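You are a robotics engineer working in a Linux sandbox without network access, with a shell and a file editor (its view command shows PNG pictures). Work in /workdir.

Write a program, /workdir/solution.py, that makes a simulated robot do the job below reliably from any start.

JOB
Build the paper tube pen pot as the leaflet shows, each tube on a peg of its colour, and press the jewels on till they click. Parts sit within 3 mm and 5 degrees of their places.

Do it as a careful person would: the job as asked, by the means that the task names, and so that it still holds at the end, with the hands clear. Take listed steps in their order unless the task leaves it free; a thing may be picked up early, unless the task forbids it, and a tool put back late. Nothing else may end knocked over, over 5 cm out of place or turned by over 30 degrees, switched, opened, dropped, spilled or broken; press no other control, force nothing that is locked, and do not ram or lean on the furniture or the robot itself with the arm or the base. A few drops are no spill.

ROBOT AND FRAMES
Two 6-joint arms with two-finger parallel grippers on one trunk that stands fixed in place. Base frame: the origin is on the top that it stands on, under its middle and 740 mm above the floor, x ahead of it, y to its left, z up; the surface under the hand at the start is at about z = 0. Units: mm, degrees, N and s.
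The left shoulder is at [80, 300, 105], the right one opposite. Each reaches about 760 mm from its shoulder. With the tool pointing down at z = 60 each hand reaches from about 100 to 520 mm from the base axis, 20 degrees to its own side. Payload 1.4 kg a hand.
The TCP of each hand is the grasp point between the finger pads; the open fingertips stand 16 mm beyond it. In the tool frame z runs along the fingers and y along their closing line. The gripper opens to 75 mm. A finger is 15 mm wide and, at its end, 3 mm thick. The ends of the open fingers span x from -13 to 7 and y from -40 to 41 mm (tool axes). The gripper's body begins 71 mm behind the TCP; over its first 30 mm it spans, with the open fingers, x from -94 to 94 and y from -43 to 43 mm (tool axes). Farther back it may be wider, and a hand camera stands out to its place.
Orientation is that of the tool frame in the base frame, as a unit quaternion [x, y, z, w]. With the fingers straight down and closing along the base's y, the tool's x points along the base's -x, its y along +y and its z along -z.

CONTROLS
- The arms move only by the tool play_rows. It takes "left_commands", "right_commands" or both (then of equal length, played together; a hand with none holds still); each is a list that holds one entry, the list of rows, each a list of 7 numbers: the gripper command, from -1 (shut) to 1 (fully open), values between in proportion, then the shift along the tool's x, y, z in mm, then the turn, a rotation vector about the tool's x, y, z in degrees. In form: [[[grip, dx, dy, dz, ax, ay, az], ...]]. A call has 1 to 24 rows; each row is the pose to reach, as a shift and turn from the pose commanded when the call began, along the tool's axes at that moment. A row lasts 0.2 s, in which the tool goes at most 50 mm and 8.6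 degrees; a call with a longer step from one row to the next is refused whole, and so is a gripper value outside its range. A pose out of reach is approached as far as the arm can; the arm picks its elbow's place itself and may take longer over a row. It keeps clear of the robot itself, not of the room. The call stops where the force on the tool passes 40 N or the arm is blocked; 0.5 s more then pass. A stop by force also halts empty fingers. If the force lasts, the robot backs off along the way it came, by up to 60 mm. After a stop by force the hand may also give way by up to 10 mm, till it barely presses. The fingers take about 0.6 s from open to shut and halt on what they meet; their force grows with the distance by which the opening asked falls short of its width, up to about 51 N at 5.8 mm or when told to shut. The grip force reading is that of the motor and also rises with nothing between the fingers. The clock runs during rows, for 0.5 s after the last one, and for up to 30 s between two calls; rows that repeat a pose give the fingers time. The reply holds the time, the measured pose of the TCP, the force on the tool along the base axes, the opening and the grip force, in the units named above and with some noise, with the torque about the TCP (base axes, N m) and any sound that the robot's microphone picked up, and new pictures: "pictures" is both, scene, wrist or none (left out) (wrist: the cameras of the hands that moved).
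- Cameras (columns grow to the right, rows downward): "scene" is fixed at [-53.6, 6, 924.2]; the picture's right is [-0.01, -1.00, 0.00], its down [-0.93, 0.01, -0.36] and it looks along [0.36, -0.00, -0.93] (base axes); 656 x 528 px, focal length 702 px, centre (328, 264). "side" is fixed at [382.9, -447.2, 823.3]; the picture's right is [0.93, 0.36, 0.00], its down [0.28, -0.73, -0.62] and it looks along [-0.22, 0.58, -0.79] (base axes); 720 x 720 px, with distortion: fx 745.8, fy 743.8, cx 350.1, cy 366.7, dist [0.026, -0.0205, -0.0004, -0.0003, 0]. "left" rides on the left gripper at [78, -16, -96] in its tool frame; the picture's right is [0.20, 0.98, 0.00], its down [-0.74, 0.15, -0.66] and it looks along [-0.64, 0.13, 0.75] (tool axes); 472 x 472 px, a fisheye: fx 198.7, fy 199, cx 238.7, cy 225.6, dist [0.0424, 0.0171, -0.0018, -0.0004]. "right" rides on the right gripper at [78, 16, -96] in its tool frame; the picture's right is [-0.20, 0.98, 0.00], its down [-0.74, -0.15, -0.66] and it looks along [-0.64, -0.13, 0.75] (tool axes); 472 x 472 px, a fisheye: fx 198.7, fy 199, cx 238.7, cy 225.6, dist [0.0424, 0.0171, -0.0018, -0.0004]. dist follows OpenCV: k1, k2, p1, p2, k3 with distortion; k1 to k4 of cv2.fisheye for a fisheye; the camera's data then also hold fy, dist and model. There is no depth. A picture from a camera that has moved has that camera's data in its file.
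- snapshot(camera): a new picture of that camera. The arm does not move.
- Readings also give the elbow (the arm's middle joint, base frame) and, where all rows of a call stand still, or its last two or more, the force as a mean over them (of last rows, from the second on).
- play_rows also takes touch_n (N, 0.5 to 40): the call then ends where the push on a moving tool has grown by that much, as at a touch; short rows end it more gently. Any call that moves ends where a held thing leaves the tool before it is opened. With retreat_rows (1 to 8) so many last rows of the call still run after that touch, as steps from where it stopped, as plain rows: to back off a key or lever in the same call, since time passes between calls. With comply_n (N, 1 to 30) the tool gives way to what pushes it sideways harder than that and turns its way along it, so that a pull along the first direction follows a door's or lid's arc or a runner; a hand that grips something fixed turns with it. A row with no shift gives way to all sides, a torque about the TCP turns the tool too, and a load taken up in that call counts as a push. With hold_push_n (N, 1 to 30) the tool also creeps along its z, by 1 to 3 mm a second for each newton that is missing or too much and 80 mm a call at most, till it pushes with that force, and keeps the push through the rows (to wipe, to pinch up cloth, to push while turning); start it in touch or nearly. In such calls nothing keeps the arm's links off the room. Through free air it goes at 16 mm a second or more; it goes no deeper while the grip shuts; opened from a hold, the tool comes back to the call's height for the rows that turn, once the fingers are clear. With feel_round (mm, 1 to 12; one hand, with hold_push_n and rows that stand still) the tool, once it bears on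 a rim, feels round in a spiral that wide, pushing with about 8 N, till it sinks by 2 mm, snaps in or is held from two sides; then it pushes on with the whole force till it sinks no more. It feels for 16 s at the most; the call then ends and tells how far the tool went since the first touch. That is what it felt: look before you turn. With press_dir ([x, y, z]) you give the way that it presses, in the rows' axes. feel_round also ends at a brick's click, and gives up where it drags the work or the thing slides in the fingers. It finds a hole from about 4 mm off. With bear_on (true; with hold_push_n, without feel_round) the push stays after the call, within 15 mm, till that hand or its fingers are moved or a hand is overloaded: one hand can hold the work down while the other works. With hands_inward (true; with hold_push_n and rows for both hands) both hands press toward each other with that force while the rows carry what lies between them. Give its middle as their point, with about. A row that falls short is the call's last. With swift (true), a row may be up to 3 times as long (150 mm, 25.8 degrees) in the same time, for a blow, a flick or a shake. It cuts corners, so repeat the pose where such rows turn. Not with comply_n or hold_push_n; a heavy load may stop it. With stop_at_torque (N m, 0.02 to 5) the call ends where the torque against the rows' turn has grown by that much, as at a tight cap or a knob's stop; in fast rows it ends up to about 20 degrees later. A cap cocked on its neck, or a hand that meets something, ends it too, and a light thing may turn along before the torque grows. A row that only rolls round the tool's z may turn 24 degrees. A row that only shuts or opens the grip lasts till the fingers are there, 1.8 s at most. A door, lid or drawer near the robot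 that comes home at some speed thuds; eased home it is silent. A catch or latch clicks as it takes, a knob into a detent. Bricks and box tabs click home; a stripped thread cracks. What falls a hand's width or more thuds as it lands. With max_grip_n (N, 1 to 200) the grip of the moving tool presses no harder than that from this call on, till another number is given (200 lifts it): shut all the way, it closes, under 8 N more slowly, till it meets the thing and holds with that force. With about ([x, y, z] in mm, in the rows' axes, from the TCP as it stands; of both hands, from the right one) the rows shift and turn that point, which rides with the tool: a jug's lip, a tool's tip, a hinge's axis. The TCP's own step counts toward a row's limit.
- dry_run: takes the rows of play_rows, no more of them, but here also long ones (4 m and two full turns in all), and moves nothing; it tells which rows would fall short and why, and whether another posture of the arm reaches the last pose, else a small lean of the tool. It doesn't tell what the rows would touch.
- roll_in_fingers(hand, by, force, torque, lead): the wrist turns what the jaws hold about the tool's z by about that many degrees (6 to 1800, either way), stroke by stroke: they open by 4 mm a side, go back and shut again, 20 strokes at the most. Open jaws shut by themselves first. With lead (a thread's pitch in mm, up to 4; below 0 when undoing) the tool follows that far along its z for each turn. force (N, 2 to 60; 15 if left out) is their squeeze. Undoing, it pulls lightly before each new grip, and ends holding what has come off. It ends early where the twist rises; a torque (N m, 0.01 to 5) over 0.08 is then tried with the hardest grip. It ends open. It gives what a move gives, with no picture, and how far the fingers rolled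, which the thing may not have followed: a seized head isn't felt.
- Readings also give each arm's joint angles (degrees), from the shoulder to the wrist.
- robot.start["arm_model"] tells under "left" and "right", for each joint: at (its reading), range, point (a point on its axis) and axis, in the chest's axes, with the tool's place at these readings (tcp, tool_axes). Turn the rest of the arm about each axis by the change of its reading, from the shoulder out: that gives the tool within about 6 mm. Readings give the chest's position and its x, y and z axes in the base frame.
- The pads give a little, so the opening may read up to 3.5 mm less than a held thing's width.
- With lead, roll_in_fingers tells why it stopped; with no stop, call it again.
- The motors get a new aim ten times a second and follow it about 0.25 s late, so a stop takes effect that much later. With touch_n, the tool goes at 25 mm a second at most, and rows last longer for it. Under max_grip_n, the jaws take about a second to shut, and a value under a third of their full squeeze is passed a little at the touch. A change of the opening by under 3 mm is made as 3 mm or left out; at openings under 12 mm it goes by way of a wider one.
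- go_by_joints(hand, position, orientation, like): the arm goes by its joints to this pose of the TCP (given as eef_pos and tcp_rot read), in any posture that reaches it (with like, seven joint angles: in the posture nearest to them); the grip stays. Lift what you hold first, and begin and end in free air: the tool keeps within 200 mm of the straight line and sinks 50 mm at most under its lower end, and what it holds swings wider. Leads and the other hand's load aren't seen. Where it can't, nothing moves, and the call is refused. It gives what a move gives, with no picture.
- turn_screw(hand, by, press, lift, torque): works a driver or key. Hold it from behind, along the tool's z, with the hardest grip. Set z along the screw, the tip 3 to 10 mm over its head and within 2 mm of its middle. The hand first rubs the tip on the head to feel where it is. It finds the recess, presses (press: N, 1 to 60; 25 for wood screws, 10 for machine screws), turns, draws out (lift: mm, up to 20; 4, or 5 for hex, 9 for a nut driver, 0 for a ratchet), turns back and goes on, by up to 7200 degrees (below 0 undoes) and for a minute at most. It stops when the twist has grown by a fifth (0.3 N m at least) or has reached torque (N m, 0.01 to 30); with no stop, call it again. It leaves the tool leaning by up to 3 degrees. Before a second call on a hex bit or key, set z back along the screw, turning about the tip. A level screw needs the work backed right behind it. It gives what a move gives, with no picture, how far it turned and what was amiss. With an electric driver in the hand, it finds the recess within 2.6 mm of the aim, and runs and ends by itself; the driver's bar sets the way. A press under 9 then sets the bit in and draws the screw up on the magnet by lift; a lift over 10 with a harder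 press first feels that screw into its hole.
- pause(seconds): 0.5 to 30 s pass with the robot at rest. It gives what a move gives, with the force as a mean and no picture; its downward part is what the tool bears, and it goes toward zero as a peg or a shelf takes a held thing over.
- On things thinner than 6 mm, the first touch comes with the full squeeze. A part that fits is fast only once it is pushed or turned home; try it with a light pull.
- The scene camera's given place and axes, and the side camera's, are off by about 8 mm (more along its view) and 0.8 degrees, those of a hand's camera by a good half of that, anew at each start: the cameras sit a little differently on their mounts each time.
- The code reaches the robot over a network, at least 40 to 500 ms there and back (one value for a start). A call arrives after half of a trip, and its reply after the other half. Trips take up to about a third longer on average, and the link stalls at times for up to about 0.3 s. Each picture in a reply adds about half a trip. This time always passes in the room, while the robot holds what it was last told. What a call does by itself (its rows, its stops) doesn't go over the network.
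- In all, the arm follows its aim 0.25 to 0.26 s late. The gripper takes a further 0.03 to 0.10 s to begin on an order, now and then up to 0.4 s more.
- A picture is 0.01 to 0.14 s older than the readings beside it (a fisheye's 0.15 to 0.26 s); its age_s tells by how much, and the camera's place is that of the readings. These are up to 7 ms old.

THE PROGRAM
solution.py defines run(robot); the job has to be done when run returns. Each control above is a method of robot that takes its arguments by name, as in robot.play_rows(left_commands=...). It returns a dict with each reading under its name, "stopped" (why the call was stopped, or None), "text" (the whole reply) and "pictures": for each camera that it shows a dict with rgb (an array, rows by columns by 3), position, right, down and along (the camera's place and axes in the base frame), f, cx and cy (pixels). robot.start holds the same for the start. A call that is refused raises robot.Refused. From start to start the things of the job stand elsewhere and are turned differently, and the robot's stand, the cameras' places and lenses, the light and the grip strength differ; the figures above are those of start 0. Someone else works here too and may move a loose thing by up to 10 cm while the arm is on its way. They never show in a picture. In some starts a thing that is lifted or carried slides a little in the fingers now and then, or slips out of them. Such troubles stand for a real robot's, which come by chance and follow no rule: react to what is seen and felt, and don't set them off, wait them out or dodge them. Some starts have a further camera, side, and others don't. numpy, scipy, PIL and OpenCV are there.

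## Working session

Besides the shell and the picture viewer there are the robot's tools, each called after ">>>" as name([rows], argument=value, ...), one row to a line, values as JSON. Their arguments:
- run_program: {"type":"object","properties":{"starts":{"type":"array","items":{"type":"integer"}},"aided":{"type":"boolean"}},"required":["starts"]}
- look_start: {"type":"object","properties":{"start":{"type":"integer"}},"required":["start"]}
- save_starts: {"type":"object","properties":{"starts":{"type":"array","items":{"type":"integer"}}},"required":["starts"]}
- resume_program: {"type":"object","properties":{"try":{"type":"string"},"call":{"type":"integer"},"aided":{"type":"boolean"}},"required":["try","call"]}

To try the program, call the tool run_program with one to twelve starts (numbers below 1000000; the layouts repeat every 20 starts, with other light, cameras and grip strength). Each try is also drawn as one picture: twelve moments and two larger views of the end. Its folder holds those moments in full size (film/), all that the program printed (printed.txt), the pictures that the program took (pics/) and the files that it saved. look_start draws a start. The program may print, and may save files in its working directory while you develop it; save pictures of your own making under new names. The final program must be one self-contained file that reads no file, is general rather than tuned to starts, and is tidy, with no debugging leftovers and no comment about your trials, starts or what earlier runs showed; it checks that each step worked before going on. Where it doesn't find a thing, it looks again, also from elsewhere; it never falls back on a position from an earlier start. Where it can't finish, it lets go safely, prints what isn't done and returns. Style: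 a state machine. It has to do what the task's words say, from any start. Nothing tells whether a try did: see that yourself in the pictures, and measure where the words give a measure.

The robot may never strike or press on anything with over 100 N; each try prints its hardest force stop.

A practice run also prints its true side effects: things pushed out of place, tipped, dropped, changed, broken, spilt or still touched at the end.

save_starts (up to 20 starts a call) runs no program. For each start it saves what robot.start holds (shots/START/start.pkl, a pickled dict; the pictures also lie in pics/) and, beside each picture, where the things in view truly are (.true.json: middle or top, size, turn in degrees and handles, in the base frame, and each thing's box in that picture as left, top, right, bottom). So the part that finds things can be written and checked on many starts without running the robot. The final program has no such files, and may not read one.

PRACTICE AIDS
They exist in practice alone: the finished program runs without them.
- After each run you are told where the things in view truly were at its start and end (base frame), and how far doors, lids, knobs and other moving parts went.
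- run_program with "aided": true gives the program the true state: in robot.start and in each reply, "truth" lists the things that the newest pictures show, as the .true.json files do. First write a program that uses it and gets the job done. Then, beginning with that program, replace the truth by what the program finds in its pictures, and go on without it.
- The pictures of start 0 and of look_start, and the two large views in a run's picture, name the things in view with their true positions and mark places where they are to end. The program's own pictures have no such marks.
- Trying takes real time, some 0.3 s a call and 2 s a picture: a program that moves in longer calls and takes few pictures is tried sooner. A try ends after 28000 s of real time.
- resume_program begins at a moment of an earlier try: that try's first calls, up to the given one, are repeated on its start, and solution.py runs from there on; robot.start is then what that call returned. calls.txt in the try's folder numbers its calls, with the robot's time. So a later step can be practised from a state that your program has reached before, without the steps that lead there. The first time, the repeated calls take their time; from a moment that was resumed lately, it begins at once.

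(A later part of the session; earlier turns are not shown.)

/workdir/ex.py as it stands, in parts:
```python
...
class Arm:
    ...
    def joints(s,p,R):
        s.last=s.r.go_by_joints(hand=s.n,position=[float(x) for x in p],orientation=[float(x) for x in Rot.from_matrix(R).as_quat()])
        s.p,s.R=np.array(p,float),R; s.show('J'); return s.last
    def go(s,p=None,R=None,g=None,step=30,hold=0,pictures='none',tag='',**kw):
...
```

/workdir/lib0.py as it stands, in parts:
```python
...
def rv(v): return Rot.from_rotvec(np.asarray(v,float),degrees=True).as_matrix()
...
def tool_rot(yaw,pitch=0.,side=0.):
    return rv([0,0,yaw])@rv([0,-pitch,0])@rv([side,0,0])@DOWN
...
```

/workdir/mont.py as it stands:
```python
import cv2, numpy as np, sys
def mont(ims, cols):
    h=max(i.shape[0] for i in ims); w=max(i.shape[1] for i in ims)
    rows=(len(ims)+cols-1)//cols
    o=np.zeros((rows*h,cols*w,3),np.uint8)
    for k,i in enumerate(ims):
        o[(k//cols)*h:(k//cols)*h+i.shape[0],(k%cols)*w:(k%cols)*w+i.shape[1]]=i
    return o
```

View /workdir/v/a.png

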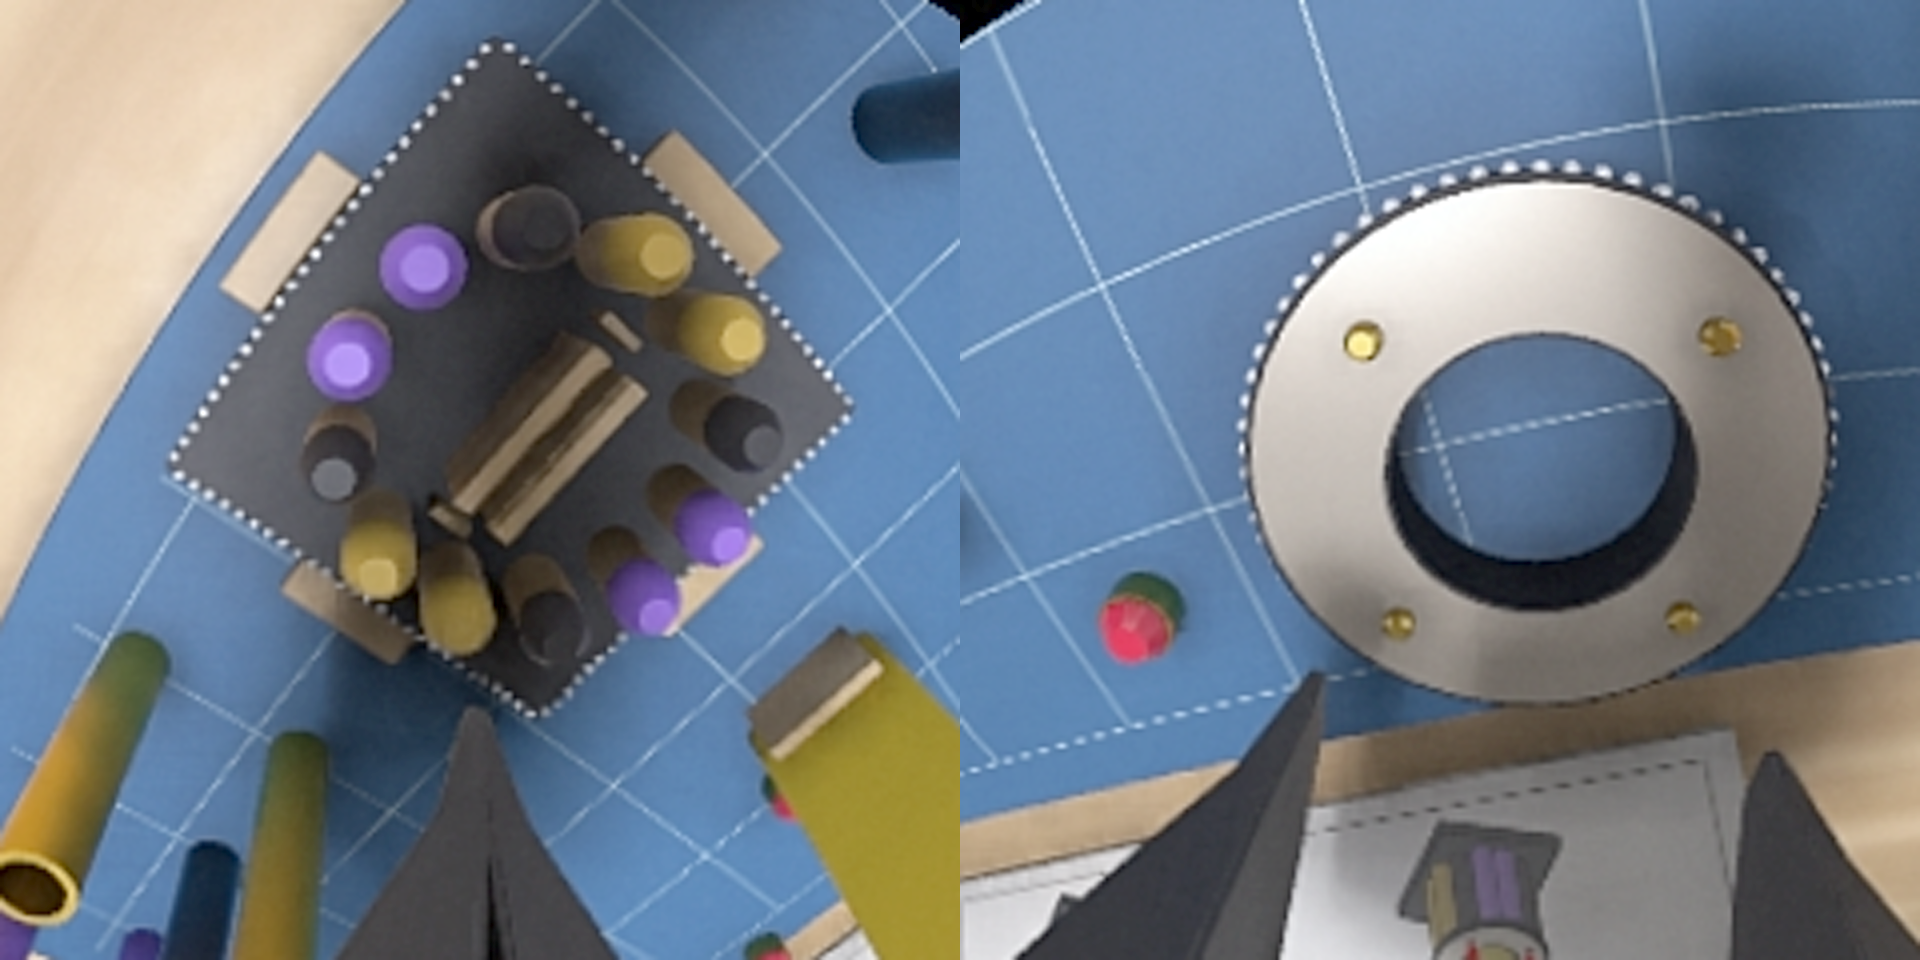

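View /workdir/v/b.png

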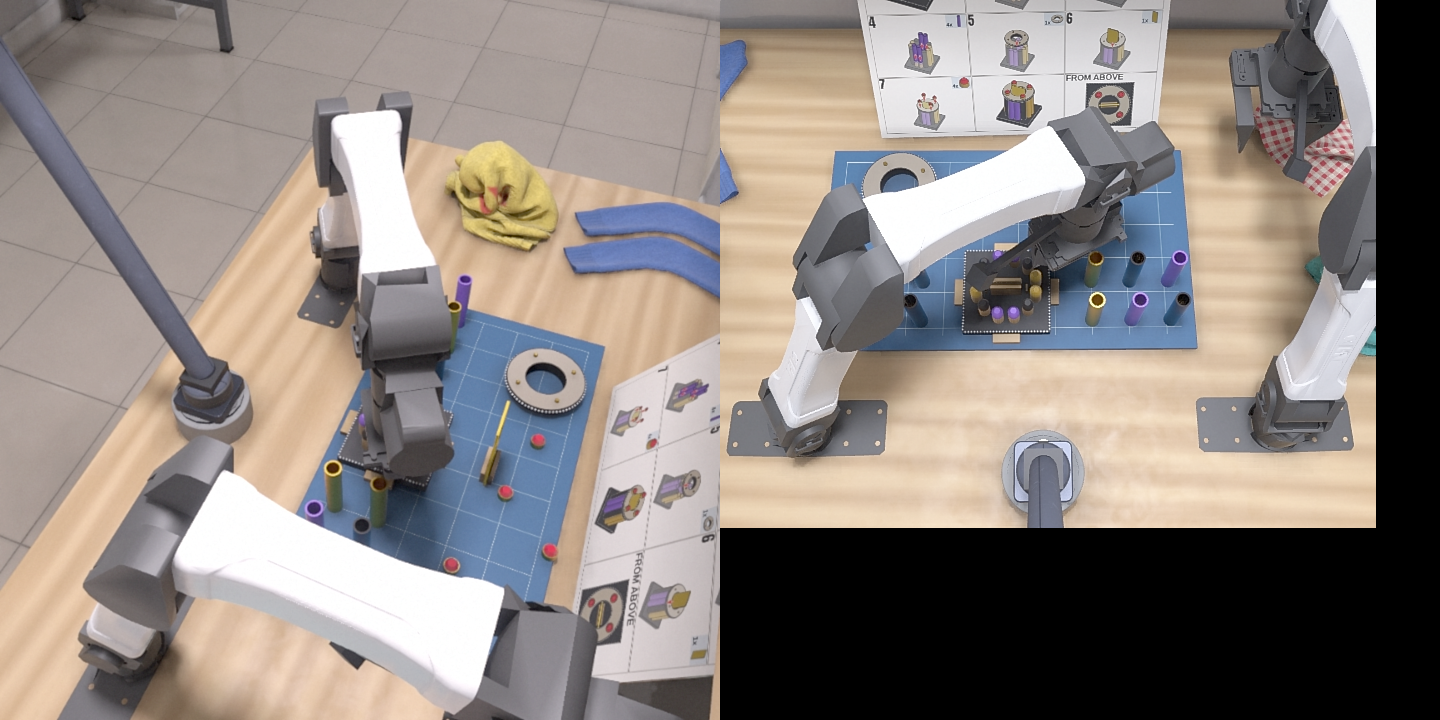

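```bash
cd /workdir; cat >> lib0.py <<'E'
class Cam:
    def __init__(s,d):
        s.d=d; s.rgb=d.get('rgb'); s.p=np.array(d['position'],float)
        s.R=Rot.from_matrix(np.array([d['right'],d['down'],d['along']],float).T).as_matrix()
        s.f=np.array([d['f'],d.get('fy',d['f'])]); s.c=np.array([d['cx'],d['cy']])
        s.k=np.array(d.get('dist',[0]*5),float); s.fish=d.get('model')=='fisheye'
    def moved(s,x):
        import copy
        c=copy.copy(s); c.p=s.p+x[:3]; c.R=rv(x[3:6])@s.R; return c
    def proj(s,P):
        v=(np.asarray(P,float)-s.p)@s.R; k=s.k
        if s.fish:
            r=np.hypot(v[...,0],v[...,1])+1e-9; t=np.arctan2(r,v[...,2]); t2=np.minimum(t*t,2.5)
            u=v[...,:2]*(t*(1+t2*(k[0]+t2*(k[1]+t2*(k[2]+t2*k[3]))))/r)[...,None]
        else:
            x,y=v[...,0]/v[...,2],v[...,1]/v[...,2]; r2=x*x+y*y; g=1+r2*(k[0]+r2*(k[1]+r2*k[4]))
            u=np.stack([x*g+2*k[2]*x*y+k[3]*(r2+2*x*x),y*g+k[2]*(r2+2*y*y)+2*k[3]*x*y],-1)
        return u*s.f+s.c
    def ray(s,uv):
        u=(np.asarray(uv,float)-s.c)/s.f; k=s.k
        if s.fish:
            r=np.hypot(u[...,0],u[...,1])+1e-9; t=r.copy()
            for _ in range(8):
                t2=t*t; t=r/(1+t2*(k[0]+t2*(k[1]+t2*(k[2]+t2*k[3]))))
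            v=np.concatenate([u*(np.sin(t)/r)[...,None],np.cos(t)[...,None]],-1)
        else:
            x,y=u[...,0],u[...,1]
            for _ in range(6):
                r2=x*x+y*y; g=1+r2*(k[0]+r2*(k[1]+r2*k[4]))
                x,y=(u[...,0]-2*k[2]*x*y-k[3]*(r2+2*x*x))/g,(u[...,1]-k[2]*(r2+2*y*y)-2*k[3]*x*y)/g
            v=np.stack([x,y,np.ones_like(x)],-1); v/=np.linalg.norm(v,axis=-1,keepdims=True)
        return v@s.R.T
    def onz(s,uv,z):
        d=s.ray(uv); return s.p+d*((z-s.p[2])/d[...,2])[...,None]
    def ortho(s,x0,x1,y0,y1,z,res):
        X,Y=np.meshgrid(np.arange(x1,x0,-res),np.arange(y1,y0,-res),indexing='ij')
        uv=s.proj(np.stack([X,Y,np.full_like(X,z,dtype=float)],-1)).astype(np.float32)
        return cv2.remap(s.rgb,uv[...,0],uv[...,1],cv2.INTER_CUBIC)
def load(f):
    import json
    d=json.load(open(f+'.json')); d['rgb']=cv2.imread(f+'.png')[...,::-1].copy(); return d
def save(f,rgb): cv2.imwrite(f,np.ascontiguousarray(rgb[...,::-1]))
E
cat > t1.py <<'E'
from lib0 import *
from scipy.optimize import least_squares
c=Cam(load('shots/0/pics/000_scene'))
px=np.array([[108,1038],[279,1037],[447,1036],[1184,1032],[1352,1031],[1521,1030],[91,1207],[265,1206],[438,1205],[1190,1200],[1362,1199],[1534,1198]])
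px=(px+.5)/4-.5+[80,0]
P=np.array([[x,y,98] for x in(254,199) for y in (268,215,162,-68,-121,-174)],float)
px=np.vstack([px,(np.array([[664,716],[1057,603],[818,691]])+.5)/4-.5+[80,0]]); P=np.vstack([P,[406,107,21],[452,-35,21],[359,47,128]])
r=least_squares(lambda x:np.r_[(c.moved(x).proj(P)-px).ravel(),x[:3]/30,x[3:]/3],np.zeros(6))
print(r.x.round(2),r.fun.round(2)); c=c.moved(r.x)
def at(p,z): return c.onz((np.array(p,float)+.5)/4-.5+[80,0],z).round(1)
print('mat',at([[140,603],[1523,601],[1588,1392],[56,1403]],8))
print('grid',at([[190,650],[601,650],[738,650],[877,650],[1013,650],[1423,650],[178,773],[1484,770],[165,901],[1494,898],[1010,1033],[1020,1167],[1021,1310],[122,1340],[1470,1335],[1527,1306]],8))
for z in (16,20):print('pearls',at([[663,1002],[995,1002],[999,1325],[652,1327]],z))
for z in (45,55):print('pegs',at([[791,1016],[856,1016],[910,1043],[943,1097],[943,1158],[910,1212],[855,1243],[789,1243],[735,1212],[701,1159],[702,1096],[737,1043]],z)[:,:2].tolist())
E
python3 t1.py
```

```text
[-9.31  0.76 -4.7  -0.8   0.25  0.13] [ 0.02  0.09 -0.08  0.11  0.49  0.13 -0.04  0.15  0.06  0.17 -0.17  0.19
 -0.23 -0.08 -0.11 -0.11  0.17 -0.14  0.02 -0.08  0.07 -0.11  0.03 -0.13
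 -0.1   0.08  0.24 -0.21 -0.35 -0.04 -0.31  0.03 -0.16 -0.27  0.08  0.04]
mat [[ 460.2  302.     8. ]
 [ 459.4 -208.     8. ]
 [ 159.7 -206.4    8. ]
 [ 159.9  300.9    8. ]]
grid [[ 440.6  281.9    8. ]
 [ 440.   132.1    8. ]
 [ 439.9   82.1    8. ]
 [ 439.7   31.2    8. ]
 [ 439.5  -18.7    8. ]
 [ 439.  -169.5    8. ]
 [ 390.7  281.8    8. ]
 [ 389.9 -188.5    8. ]
 [ 340.5  281.8    8. ]
 [ 339.3 -188.3    8. ]
 [ 288.9  -15.6    8. ]
 [ 239.8  -18.4    8. ]
 [ 189.3  -18.     8. ]
 [ 181.1  281.3    8. ]
 [ 179.5 -168.4    8. ]
 [ 189.4 -188.4    8. ]]
pearls [[298.  104.4  16. ]
 [297.4 -10.4  16. ]
 [182.  -10.4  16. ]
 [182.1 104.6  16. ]]
pearls [[296.4 104.   20. ]
 [295.8 -10.3  20. ]
 [180.9 -10.3  20. ]
 [181.  104.1  20. ]]
pegs [[281.1, 58.4], [281.0, 36.7], [271.2, 18.7], [252.1, 7.8], [230.8, 7.9], [212.3, 18.7], [201.9, 36.6], [202.0, 57.9], [212.7, 75.7], [230.9, 87.2], [252.9, 87.4], [271.6, 76.2]]
pegs [[277.2, 57.8], [277.1, 36.4], [267.4, 18.5], [248.5, 7.7], [227.4, 7.9], [209.1, 18.6], [198.9, 36.2], [199.0, 57.4], [209.5, 74.9], [227.6, 86.3], [249.3, 86.5], [267.8, 75.5]]
```

```bash
cd /workdir; cat > vis0.py <<'E'
from lib0 import *
MAT_Z=8.
GU=np.arange(-50,201,50.); GV=np.arange(-215,236,50.)
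def samp(img,uv):
    uv=np.asarray(uv,np.float32); sh=uv.shape[:-1]; u=uv.reshape(-1,2)
    n=len(u); pad=(-n)%1000
    u=np.vstack([u,np.zeros((pad,2),np.float32)]).reshape(-1,1000,2)
    o=cv2.remap(img,u,None,cv2.INTER_LINEAR)
    return o.reshape((-1,)+img.shape[2:])[:n].reshape(sh+img.shape[2:])
def isblue(c):
    r,g,b=c[...,0],c[...,1],c[...,2]
    return (b>1.25*r+4)&(g>1.1*r)&(b>1.1*g)&(g-r>0.25*(b-r))
def ridges(rgb):
    im=rgb.astype(np.float32); sm=cv2.GaussianBlur(im,(0,0),0.8)
    L=np.log(cv2.GaussianBlur(im[...,0]*.6+im[...,1]*.4,(0,0),1.0)+12)
    k1=np.array([[-.5,0,.5]],np.float32); k2=np.array([[1,-2,1]],np.float32)
    gx=cv2.filter2D(L,-1,k1); gy=cv2.filter2D(L,-1,k1.T)
    xx=cv2.filter2D(L,-1,k2); yy=cv2.filter2D(L,-1,k2.T); xy=cv2.filter2D(gx,-1,k1.T)
    lam=(xx+yy)/2-np.hypot((xx-yy)/2,xy)
    y,x=np.nonzero(lam<-0.025)
    a=0.5*np.arctan2(-2*xy[y,x],-(xx-yy)[y,x]); n=np.stack([np.cos(a),np.sin(a)],-1)
    t=-(gx[y,x]*n[:,0]+gy[y,x]*n[:,1])/lam[y,x]
    ok=np.abs(t[:,None]*n).max(1)<0.55
    uv=(np.stack([x,y],-1)+t[:,None]*n)[ok]; n=n[ok]; w=-lam[y,x][ok]
    s1,s2,c=samp(sm,uv+2.7*n),samp(sm,uv-2.7*n),samp(sm,uv)
    ok=isblue(s1)&isblue(s2)&(c[:,0]>np.maximum(s1[:,0],s2[:,0])+3)&(np.abs(np.log((s1[:,2]+5)/(s2[:,2]+5)))<0.2)
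    return uv[ok],n[ok],w[ok]
def grid_res(cam,uv,n):
    P=cam.onz(uv,MAT_Z); Q=cam.onz(uv+0.5*n,MAT_Z); t=cam.onz(uv+0.5*n[:,::-1]*[1,-1],MAT_Z)-P
    ax=(np.abs(t[:,0])>np.abs(t[:,1])).astype(int); i=np.arange(len(uv))
    return P,Q,ax
def fit_grid(cam,uv,n,scales=(8,5,3,2,1.2,.8,.6,.6),prior=(30,10)):
    d=cam.ray(uv)@cam.R; dn=cam.ray(uv+0.5*n)@cam.R; dt=cam.ray(uv+0.5*n[:,::-1]*[1,-1])@cam.R
    x=np.zeros(6); i=np.arange(len(uv))
    W0=np.diag([prior[0]**-2.]*3+[prior[1]**-2.]*3)
    for sc in scales:
        c=cam.moved(x)
        def hit(v):
            v=v@c.R.T; s=(MAT_Z-c.p[2])/np.minimum(v[:,2],-1e-3); return c.p+v*s[:,None],v,s
        P,v,s=hit(d); gn=(hit(dn)[0]-P)*2; gt=(hit(dt)[0]-P)*2
        ax=(np.abs(gt[:,0])>np.abs(gt[:,1])).astype(int)
        val=P[i,ax]
        near=np.where(ax==0,np.clip(np.round(val/50)*50,GU[0],GU[-1]),np.clip(np.round((val+15)/50)*50-15,GV[0],GV[-1]))
        mm=np.hypot(gn[i,ax],gt[i,ax]); r=(val-near)/mm
        e=np.eye(3)[ax]; g=e-np.outer(v[i,ax]/v[:,2],[0,0,1])
        J=np.hstack([g,np.radians(np.cross(v*s[:,None],g))])/mm[:,None]
        inside=(P[:,0]>-75)&(P[:,0]<215)&(np.abs(P[:,1])<250)
        w=inside/(1+(r/sc)**2)**2
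        H=(J*w[:,None]).T@J*4+W0
        x=x-np.linalg.solve(H,(J*w[:,None]).T@r*4+W0@x)
    inl=inside&(np.abs(r)<1)
    return x,inl,np.sqrt((r[inl]**2).mean()),np.sqrt(np.diag(np.linalg.inv(H)))
def draw(cam,sc=2):
    im=cv2.resize(cam.rgb,None,fx=sc,fy=sc,interpolation=cv2.INTER_CUBIC)
    return im
def dots(im,uv,col,sc=2,r=0):
    for p in np.reshape(uv,(-1,2)):
        if np.isfinite(p).all() and abs(p).max()<3000: cv2.circle(im,tuple(np.round((p+.5)*sc-.5).astype(int).tolist()),r,col,-1 if r==0 else 1)
E
cat > t1.py <<'E'
from vis0 import *
import glob
from mont import mont
ims=[]
for f in sorted(glob.glob('runs/003_start0/pics/*_left.png'))[1:]+['shots/0/pics/000_scene.png','shots/0/pics/000_side.png']:
    c=Cam(load(f[:-4])); c.p=c.p-[239,47,0]
    uv,n,w=ridges(c.rgb)
    x,inl,rms,sd=fit_grid(c,uv,n,scales=(12,12,8,8,5,5,3,2,1.2,.8,.6,.6))
    c2=c.moved(x)
    off=np.array([78,-16,-96.]); 
    Rc=np.array([[0.2,.98,0],[-.74,.15,-.66],[-.64,.13,.75]]).T
    tcp=lambda c:c.p-c.R@Rc.T@off
    print(f[-12:],len(uv),inl.sum(),round(rms,2),x.round(2),sd.round(2),(tcp(c2)-tcp(c)).round(1))
    im=draw(c2); dots(im,uv[inl],(0,255,0)); dots(im,uv[~inl],(255,0,0)); ims.append(im)
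save('v/a.png',mont([ims[4],ims[6]],2))
E
python3 t1.py
```

```text
001_left.png 1493 1312 0.19 [ 6.23 -2.38 -0.7   2.15  1.65 -4.68] [0.25 0.15 0.12 0.04 0.06 0.02] [ 4.7 -5.  -2.4]
003_left.png 1192 1058 0.18 [ 4.93 -0.59  0.02  3.38  1.79 -3.51] [0.36 0.21 0.19 0.05 0.08 0.02] [ 3.8 -3.2 -2.4]
004_left.png 1204 1066 0.18 [ 4.88 -0.73  0.11  3.38  1.77 -3.54] [0.36 0.21 0.19 0.05 0.08 0.02] [ 3.8 -3.4 -2.3]
006_left.png 1784 1649 0.19 [ 5.68 -1.36  0.26  3.88  0.91 -3.57] [0.23 0.12 0.16 0.02 0.05 0.01] [ 3.9 -3.6 -2.2]
007_left.png 1709 1631 0.18 [ 6.7  -3.32 -2.57  4.03 -2.19 -3.78] [0.16 0.13 0.16 0.02 0.04 0.01] [ 4.8 -2.7 -5. ]
008_left.png 1768 1699 0.18 [ 7.07 -5.07 -4.27  3.42 -1.86 -4.48] [0.15 0.12 0.13 0.02 0.04 0.01] [ 5.8 -3.6 -5.9]
009_left.png 1528 1401 0.15 [ 7.97 -3.93 -4.35  3.4  -1.82 -4.41] [0.11 0.15 0.08 0.03 0.03 0.02] [ 6.7 -2.4 -6. ]
058_left.png 2148 1811 0.17 [ 4.7  -1.13  4.28  3.44  0.69 -4.01] [0.09 0.05 0.04 0.01 0.03 0.01] [ 2.5 -2.7  2.1]
00_scene.png 2276 2164 0.24 [-4.5  -2.32 -3.67 -0.64  0.58  0.21] [0.75 0.74 0.4  0.04 0.05 0.02] [-5.6 -3.4 -4.1]
000_side.png 1885 1840 0.15 [-7.07 -2.76 -1.81 -0.47  0.18  0.45] [0.61 0.34 0.54 0.03 0.04 0.01] [-7.9 -3.8 -2.3]
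```

View /workdir/v/a.png

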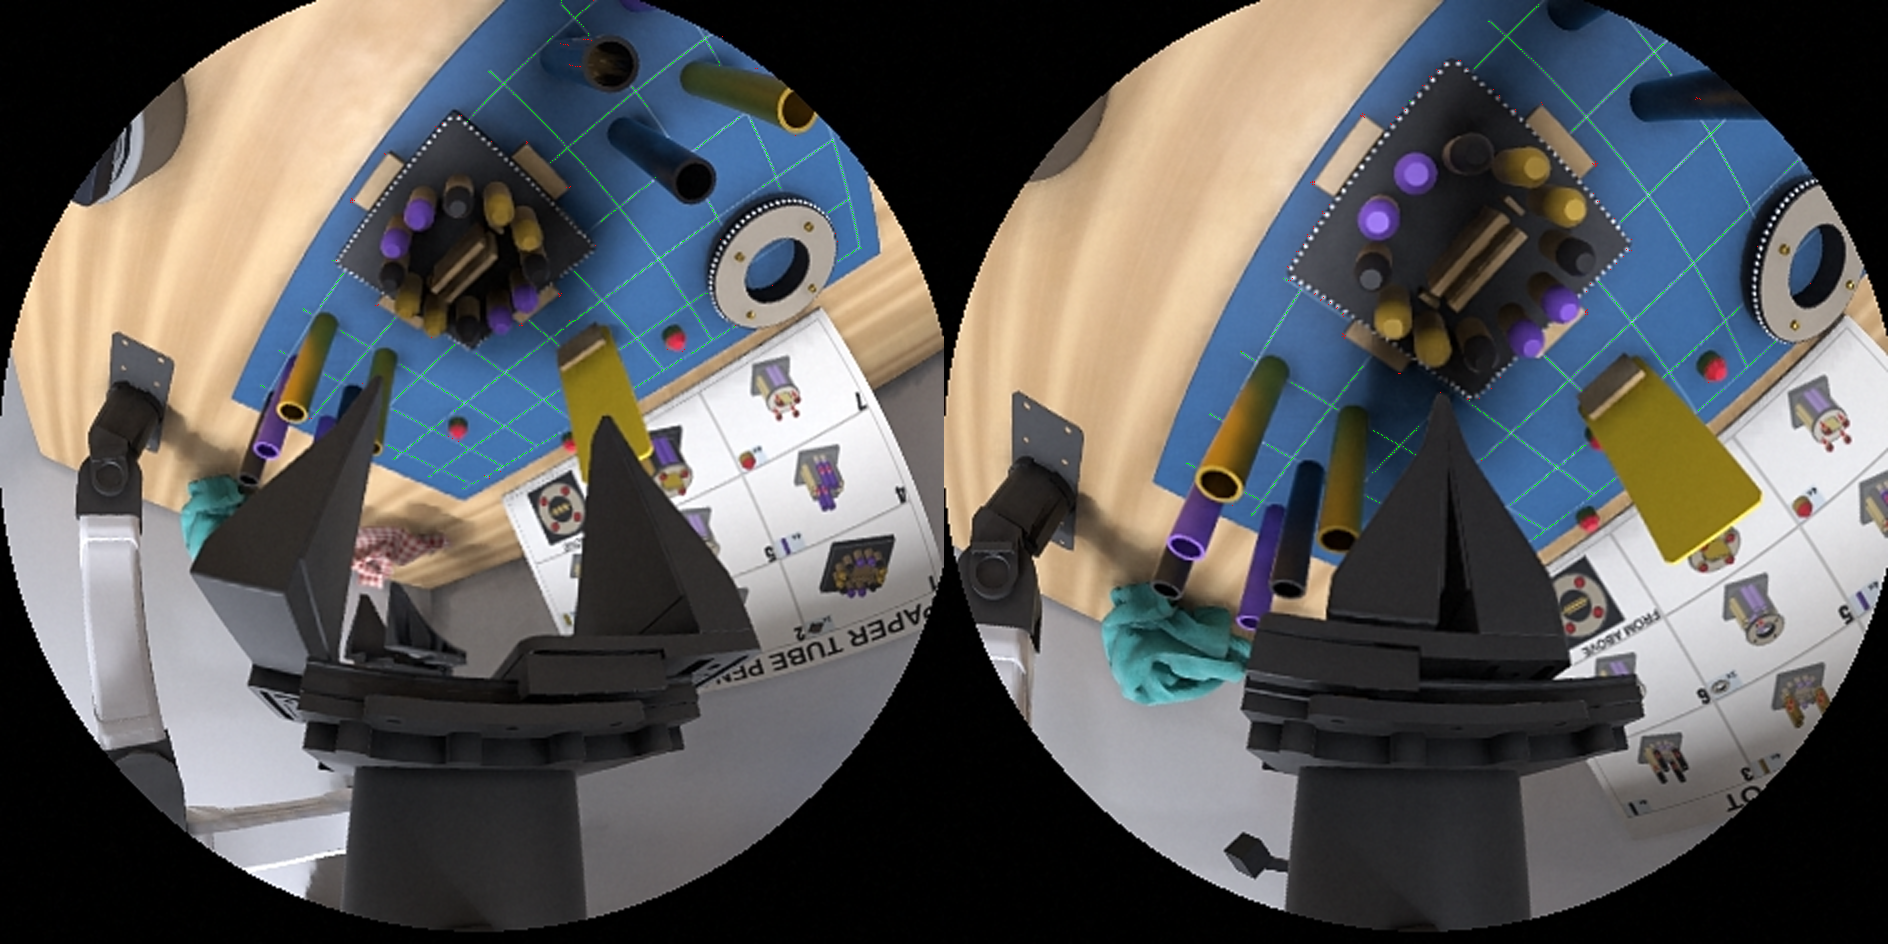

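```bash
cd /workdir; cat > solution.py <<'E'
import sys,os
sys.path.insert(0,'/workdir')
from ex import *
def run(robot):
    L=Arm(robot,'left')
    L.joints([380,290,200],tool_rot(0,20))
    L.joints([360,200,400],tool_rot(-20,80))
    base=tool_rot(-75,90)
    out=[]
    for roll,g in((-30,1),(-30,-0.4),(60,-0.4),(-115,-0.4)):
        L.joints([170,-40,540],base@rv([0,0,roll]))
        r=L.go(g=g,hold=2,pictures='both'); out.append(r)
    pickle.dump(out,open('hand.pkl','wb'))
E
```

```text
(no output)
```

>>> run_program(starts=[0])

```text
start 0: the program ran to its end; ended at 17 s after 10 calls; force stops 0; side effects: none; picture: runs/004_start0/film.png
truly, at the start (base frame, mm): gold paper tube middle [254.0, 215.0, 53.0], turned -90.0 degrees; black paper tube middle [199.0, 162.0, 53.0], turned -90.0 degrees; purple paper tube middle [199.0, -121.0, 53.0], turned -90.0 degrees; purple paper tube middle [254.0, 268.0, 53.0], turned -90.0 degrees; black paper tube middle [254.0, -121.0, 53.0], turned -90.0 degrees; gold paper tube middle [199.0, 268.0, 53.0], turned -90.0 degrees; gold paper tube middle [199.0, -68.0, 53.0], turned -90.0 degrees; black paper tube middle [199.0, -174.0, 53.0], turned -90.0 degrees; purple paper tube middle [254.0, -174.0, 53.0], turned -90.0 degrees; purple paper tube middle [199.0, 215.0, 53.0], turned -90.0 degrees; black paper tube middle [254.0, 162.0, 53.0], turned -90.0 degrees; gold paper tube middle [254.0, -68.0, 53.0], turned -90.0 degrees; glitter rim middle [393.0, 200.0, 20.0], turned -102.0 degrees; pot divider middle [359.0, 47.0, 68.0], turned -90.0 degrees; red jewel middle [406.0, 107.0, 16.0], turned -178.0 degrees; red jewel middle [452.0, -35.0, 16.0], turned 99.0 degrees
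truly, at the end (base frame, mm): gold paper tube middle [254.0, 215.0, 53.0], turned -90.0 degrees; black paper tube middle [199.0, 162.0, 53.0], turned -90.0 degrees; purple paper tube middle [199.0, -121.0, 53.0], turned -90.0 degrees; purple paper tube middle [254.0, 268.0, 53.0], turned -90.0 degrees; black paper tube middle [254.0, -121.0, 53.0], turned -90.0 degrees; gold paper tube middle [199.0, 268.0, 53.0], turned -90.0 degrees; gold paper tube middle [199.0, -68.0, 53.0], turned -90.0 degrees; black paper tube middle [199.0, -174.0, 53.0], turned -90.0 degrees; purple paper tube middle [254.0, -174.0, 53.0], turned -90.0 degrees; purple paper tube middle [199.0, 215.0, 53.0], turned -90.0 degrees; black paper tube middle [254.0, 162.0, 53.0], turned -90.0 degrees; gold paper tube middle [254.0, -68.0, 53.0], turned -90.0 degrees; glitter rim middle [393.0, 200.0, 20.0], turned -102.0 degrees; pot divider middle [359.0, 47.0, 68.0], turned -90.0 degrees; red jewel middle [406.0, 107.0, 16.0], turned -178.0 degrees; red jewel middle [452.0, -35.0, 16.0], turned 99.0 degrees
J t=1.2 left p=[380.4 289.9 199.3] err=[ 0.4 -0.1 -0.7] rot=[-0.1  0.5 -0.2] F=[0.1, 0.3, -0.3] T=[-0.03, -0.03, -0.01] op=75.0 gf=0.0 q=[1.9, 4.4, 0.0, 82.8, 73.4, 90.5, 1.6] stop=None
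J t=2.6 left p=[359.7 199.4 399.3] err=[-0.3 -0.6 -0.7] rot=[-0.3  0.4  0. ] F=[0.0, 0.3, 1.1] T=[0.03, 0.0, -0.03] op=75.0 gf=0.1 q=[17.0, -30.4, 0.0, 97.0, 33.6, 87.1, -0.2] stop=None
J t=4.2 left p=[169.8 -40.3 540.7] err=[-0.2 -0.3  0.7] rot=[-0.  -0.3 -0.1] F=[0.0, 0.6, -1.7] T=[0.0, -0.03, 0.02] op=75.0 gf=0.0 q=[63.1, -7.8, 0.0, 54.4, 43.3, 78.1, 29.8] stop=None
 t=5.6 left p=[169.9 -40.2 540.8] err=[-0.1 -0.2  0.8] rot=[ 0.1 -0.4 -0.1] F=[0.1, -0.8, -1.3] T=[-0.02, -0.01, 0.0] op=75.0 gf=0.1 q=[63.1, -7.8, 0.0, 54.4, 43.3, 78.1, 29.7] stop=None
J t=7.0 left p=[169.9 -40.2 540.8] err=[-0.1 -0.2  0.8] rot=[ 0.1 -0.4 -0.1] F=[0.2, -0.1, -1.3] T=[-0.03, 0.02, 0.01] op=75.0 gf=0.0 q=[63.1, -7.8, 0.0, 54.4, 43.3, 78.1, 29.7] stop=None
 t=8.9 left p=[170.3 -40.7 539.6] err=[ 0.3 -0.7 -0.4] rot=[0.1 0.  0.2] F=[0.0, 0.6, -0.6] T=[0.01, -0.01, -0.02] op=22.5 gf=0.0 q=[63.1, -7.9, 0.0, 54.7, 43.2, 78.1, 30.0] stop=None
J t=10.8 left p=[169.7 -40.7 539.4] err=[-0.3 -0.7 -0.6] rot=[-0.1  0.2 -0.2] F=[0.5, 0.0, 0.8] T=[-0.02, 0.03, 0.0] op=22.5 gf=0.0 q=[81.0, -12.6, 0.0, 64.4, 38.2, 95.8, -59.8] stop=None
 t=12.3 left p=[169.8 -40.6 539.4] err=[-0.2 -0.6 -0.6] rot=[-0.1  0.2 -0.1] F=[-0.1, 0.0, 1.6] T=[-0.03, -0.02, -0.01] op=22.5 gf=0.0 q=[81.0, -12.6, 0.0, 64.4, 38.2, 95.8, -59.8] stop=None
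J t=14.8 left p=[170.4 -40.2 539. ] err=[ 0.4 -0.2 -1. ] rot=[ 0.1 -0.   0. ] F=[0.0, -0.2, 0.9] T=[0.0, 0.0, -0.03] op=22.5 gf=0.1 q=[58.0, -18.7, 0.0, 81.4, 27.4, 73.0, 114.8] stop=None
 t=16.2 left p=[170.4 -40.2 538.9] err=[ 0.4 -0.2 -1.1] rot=[ 0.1 -0.2  0. ] F=[0.1, -0.8, 0.4] T=[0.0, -0.01, -0.03] op=22.5 gf=0.0 q=[58.0, -18.7, 0.0, 81.4, 27.4, 73.0, 114.8] stop=None
```

```bash
cd /workdir; cat > t1.py <<'E'
from vis0 import *
import pickle
from mont import mont
out=pickle.load(open('runs/004_start0/hand.pkl','rb'))
ims=[]
for k,r in enumerate(out):
    c=Cam(r['pictures']['scene']).moved(np.array([-4.5,-2.32,-3.67,-0.64,0.58,0.21]))
    R=qm(r['left_tcp_rot']); p=np.array(r['left_eef_pos'])
    v=R.T@(c.p-p); print(v.round())
    ax=0 if abs(v[1])>abs(v[0]) else 1
    A,Z=np.meshgrid(np.arange(-120,120,.25),np.arange(-160,40,.25))
    P=p+A[...,None]*R[:,ax]+Z[...,None]*R[:,2]
    uv=c.proj(P).astype(np.float32)
    im=cv2.remap(c.rgb,uv[...,0],uv[...,1],cv2.INTER_CUBIC); im=(255*(im/255.)**.6).astype(np.uint8)
    for a in range(-120,120,20):
        for z in range(-160,40,20): cv2.circle(im,((a+120)*4,(z+160)*4),4 if a==0 and z==0 else 2,(255,0,0),-1)
    cv2.putText(im,'xy'[ax],(10,30),0,1,(255,255,0),2)
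    ims.append(im)
save('v/a.png',mont(ims,2))
E
python3 t1.py
```

```text
[-227. -369. -101.]
[-225. -371. -103.]
[-372.  225. -101.]
[ 350. -259. -102.]
```

View /workdir/v/a.png

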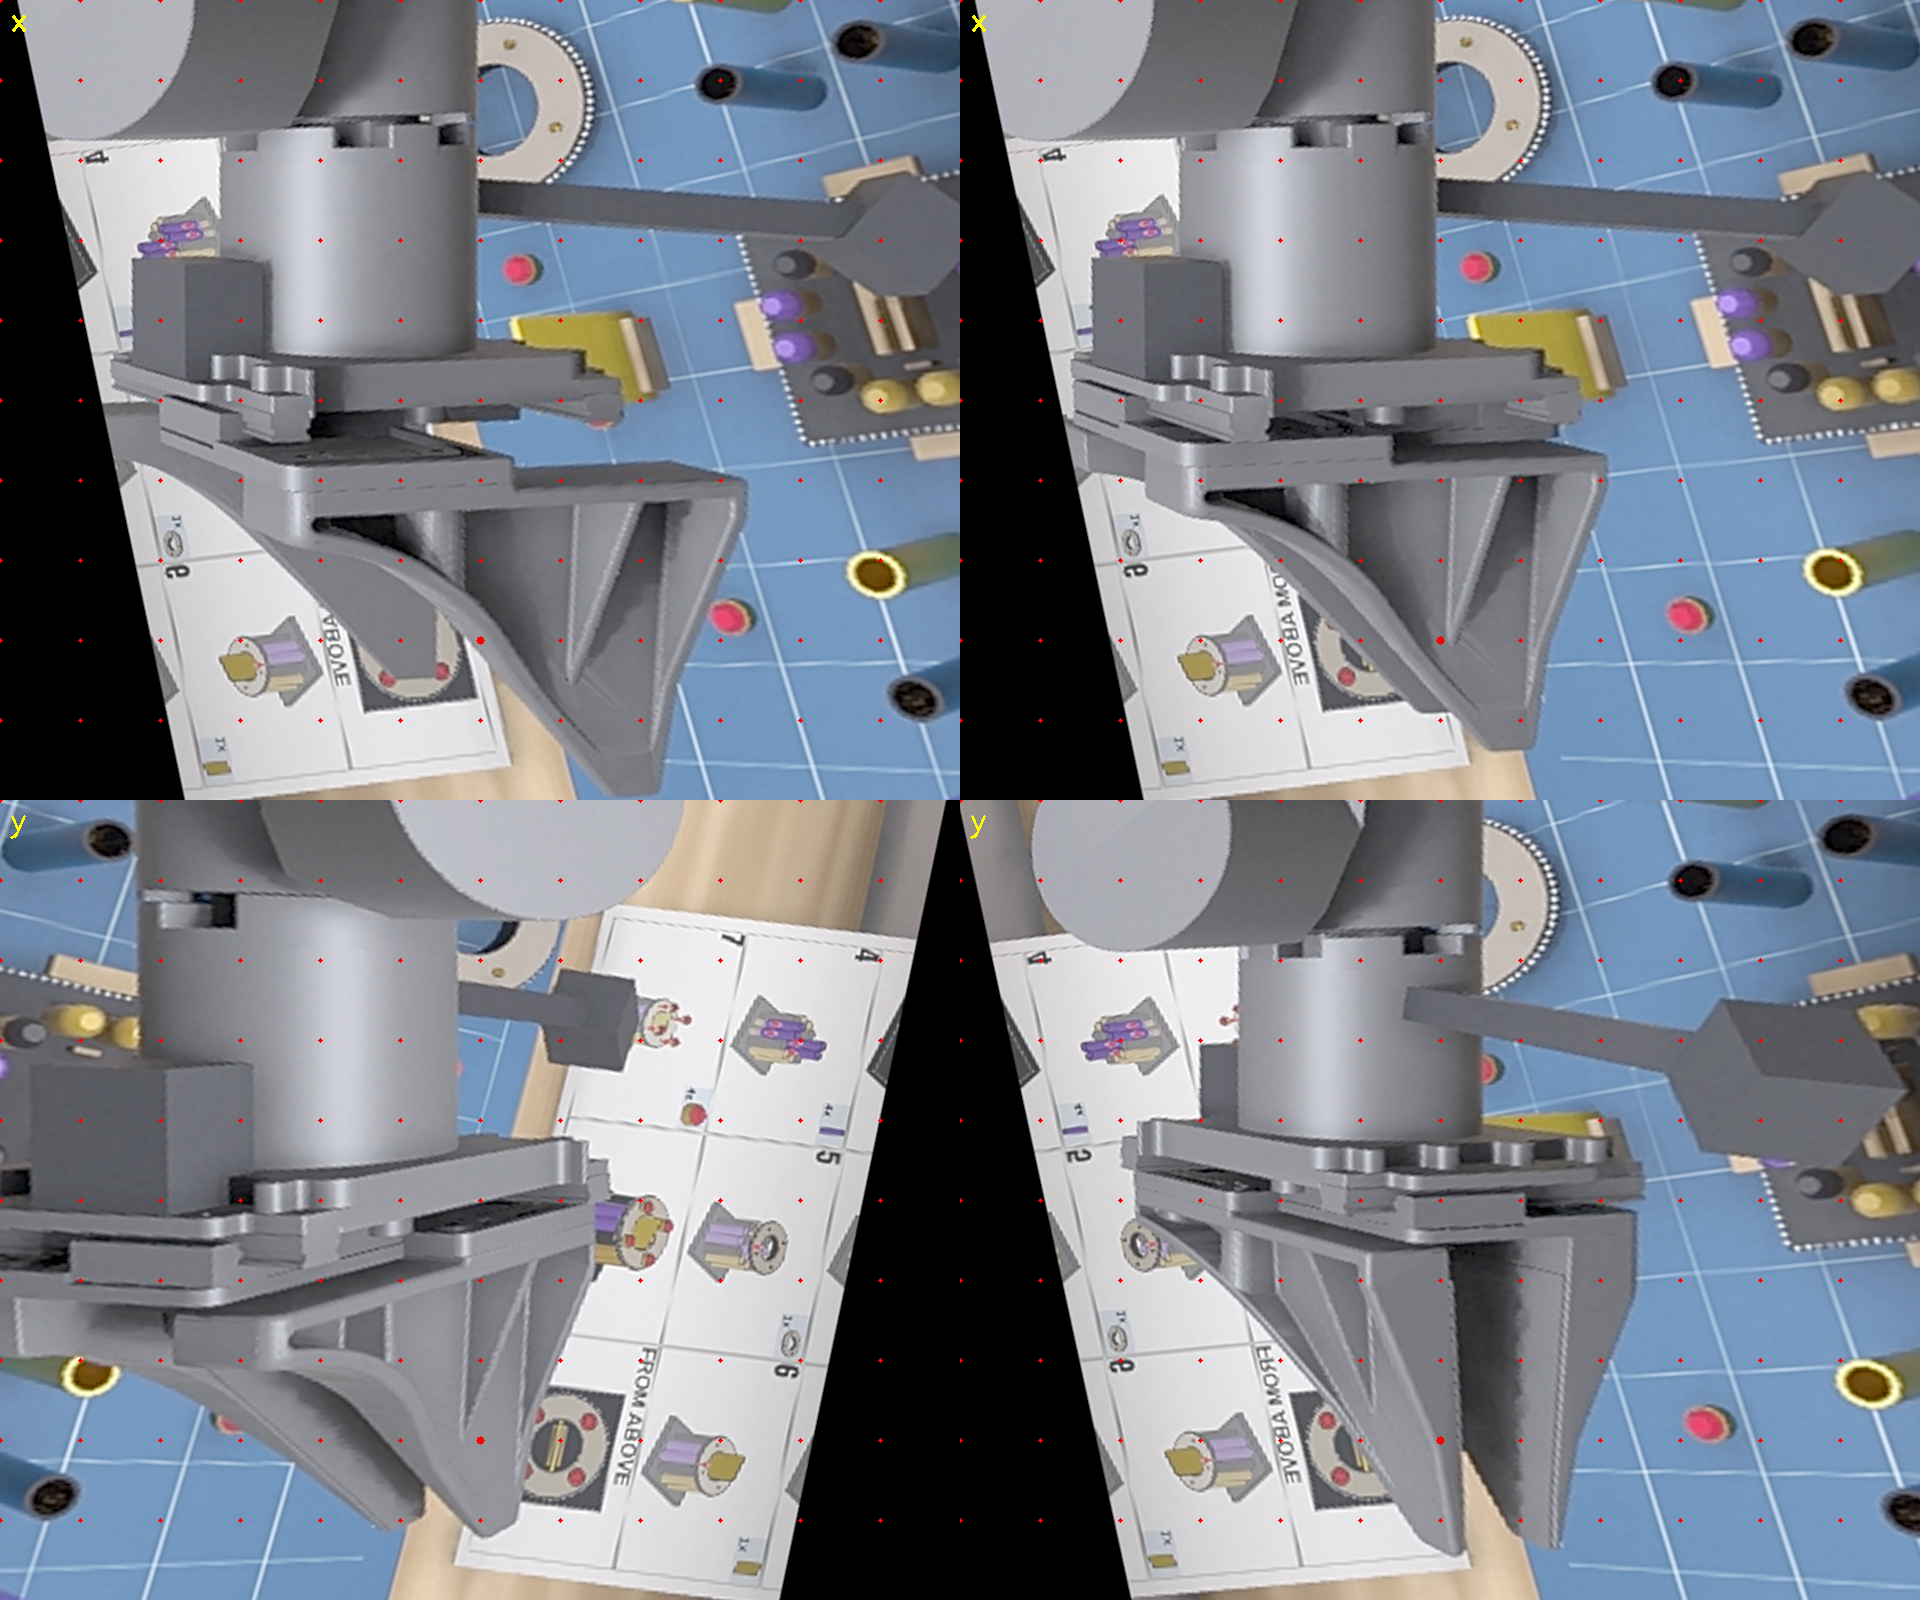

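```bash
cd /workdir; sed -i 's/for roll,g in((-30,1),(-30,-0.4),(60,-0.4),(-115,-0.4)):/for roll,g in((2,-1),(-88,-0.4)):/; s/\[170,-40,540\]/[170,20,540]/' solution.py; sed -i 's#runs/004_start0#runs/005_start0#; s/ax=0 if/ax=0 if/' t1.py
```

```text
(no output)
```

>>> run_program(starts=[0])

```text
start 0: the program ran to its end; ended at 10 s after 6 calls; force stops 0; side effects: none; picture: runs/005_start0/film.png
truly, at the start (base frame, mm): gold paper tube middle [254.0, 215.0, 53.0], turned -90.0 degrees; black paper tube middle [199.0, 162.0, 53.0], turned -90.0 degrees; purple paper tube middle [199.0, -121.0, 53.0], turned -90.0 degrees; purple paper tube middle [254.0, 268.0, 53.0], turned -90.0 degrees; black paper tube middle [254.0, -121.0, 53.0], turned -90.0 degrees; gold paper tube middle [199.0, 268.0, 53.0], turned -90.0 degrees; gold paper tube middle [199.0, -68.0, 53.0], turned -90.0 degrees; black paper tube middle [199.0, -174.0, 53.0], turned -90.0 degrees; purple paper tube middle [254.0, -174.0, 53.0], turned -90.0 degrees; purple paper tube middle [199.0, 215.0, 53.0], turned -90.0 degrees; black paper tube middle [254.0, 162.0, 53.0], turned -90.0 degrees; gold paper tube middle [254.0, -68.0, 53.0], turned -90.0 degrees; glitter rim middle [393.0, 200.0, 20.0], turned -102.0 degrees; pot divider middle [359.0, 47.0, 68.0], turned -90.0 degrees; red jewel middle [406.0, 107.0, 16.0], turned -178.0 degrees; red jewel middle [452.0, -35.0, 16.0], turned 99.0 degrees
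truly, at the end (base frame, mm): gold paper tube middle [254.0, 215.0, 53.0], turned -90.0 degrees; black paper tube middle [199.0, 162.0, 53.0], turned -90.0 degrees; purple paper tube middle [199.0, -121.0, 53.0], turned -90.0 degrees; purple paper tube middle [254.0, 268.0, 53.0], turned -90.0 degrees; black paper tube middle [254.0, -121.0, 53.0], turned -90.0 degrees; gold paper tube middle [199.0, 268.0, 53.0], turned -90.0 degrees; gold paper tube middle [199.0, -68.0, 53.0], turned -90.0 degrees; black paper tube middle [199.0, -174.0, 53.0], turned -90.0 degrees; purple paper tube middle [254.0, -174.0, 53.0], turned -90.0 degrees; purple paper tube middle [199.0, 215.0, 53.0], turned -90.0 degrees; black paper tube middle [254.0, 162.0, 53.0], turned -90.0 degrees; gold paper tube middle [254.0, -68.0, 53.0], turned -90.0 degrees; glitter rim middle [393.0, 200.0, 20.0], turned -102.0 degrees; pot divider middle [359.0, 47.0, 68.0], turned -90.0 degrees; red jewel middle [406.0, 107.0, 16.0], turned -178.0 degrees; red jewel middle [452.0, -35.0, 16.0], turned 99.0 degrees
J t=1.2 left p=[380.4 289.9 199.3] err=[ 0.4 -0.1 -0.7] rot=[-0.1  0.5 -0.2] F=[0.1, 0.3, -0.3] T=[-0.03, -0.03, -0.01] op=75.0 gf=0.0 q=[1.9, 4.4, 0.0, 82.8, 73.4, 90.5, 1.6] stop=None
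J t=2.6 left p=[359.7 199.4 399.3] err=[-0.3 -0.6 -0.7] rot=[-0.3  0.4  0. ] F=[0.0, 0.3, 1.1] T=[0.03, 0.0, -0.03] op=75.0 gf=0.1 q=[17.0, -30.4, 0.0, 97.0, 33.6, 87.1, -0.2] stop=None
J t=4.2 left p=[169.9  19.6 540.2] err=[-0.1 -0.4  0.2] rot=[-0.1  0.2 -0. ] F=[0.3, 0.5, -1.6] T=[-0.02, -0.01, 0.0] op=75.0 gf=0.0 q=[61.3, -15.6, 0.0, 56.3, 49.3, 76.3, -1.8] stop=None
 t=6.0 left p=[169.9  19.6 540.6] err=[-0.1 -0.4  0.6] rot=[-0.2 -0.  -0.1] F=[-0.2, 0.1, -0.5] T=[-0.02, -0.01, 0.01] op=0.0 gf=36.2 q=[61.3, -15.8, 0.0, 56.5, 49.1, 76.2, -2.0] stop=None
J t=8.0 left p=[169.7  19.8 540.2] err=[-0.3 -0.2  0.2] rot=[ 0.1 -0.2  0.2] F=[0.6, 1.0, 1.0] T=[0.0, -0.01, 0.0] op=0.0 gf=35.8 q=[44.9, -22.8, 0.0, 76.4, 36.4, 60.1, 87.8] stop=None
 t=9.6 left p=[170.1  19.9 540.3] err=[ 0.1 -0.1  0.3] rot=[ 0.1 -0.2  0.2] F=[-0.1, 0.1, -0.9] T=[-0.04, -0.02, -0.02] op=22.1 gf=0.0 q=[44.8, -22.8, 0.0, 76.4, 36.4, 60.0, 87.7] stop=None
```

```bash
cd /workdir; python3 t1.py
```

```text
[-388. -211.  -42.]
[ 210. -389.  -44.]
```

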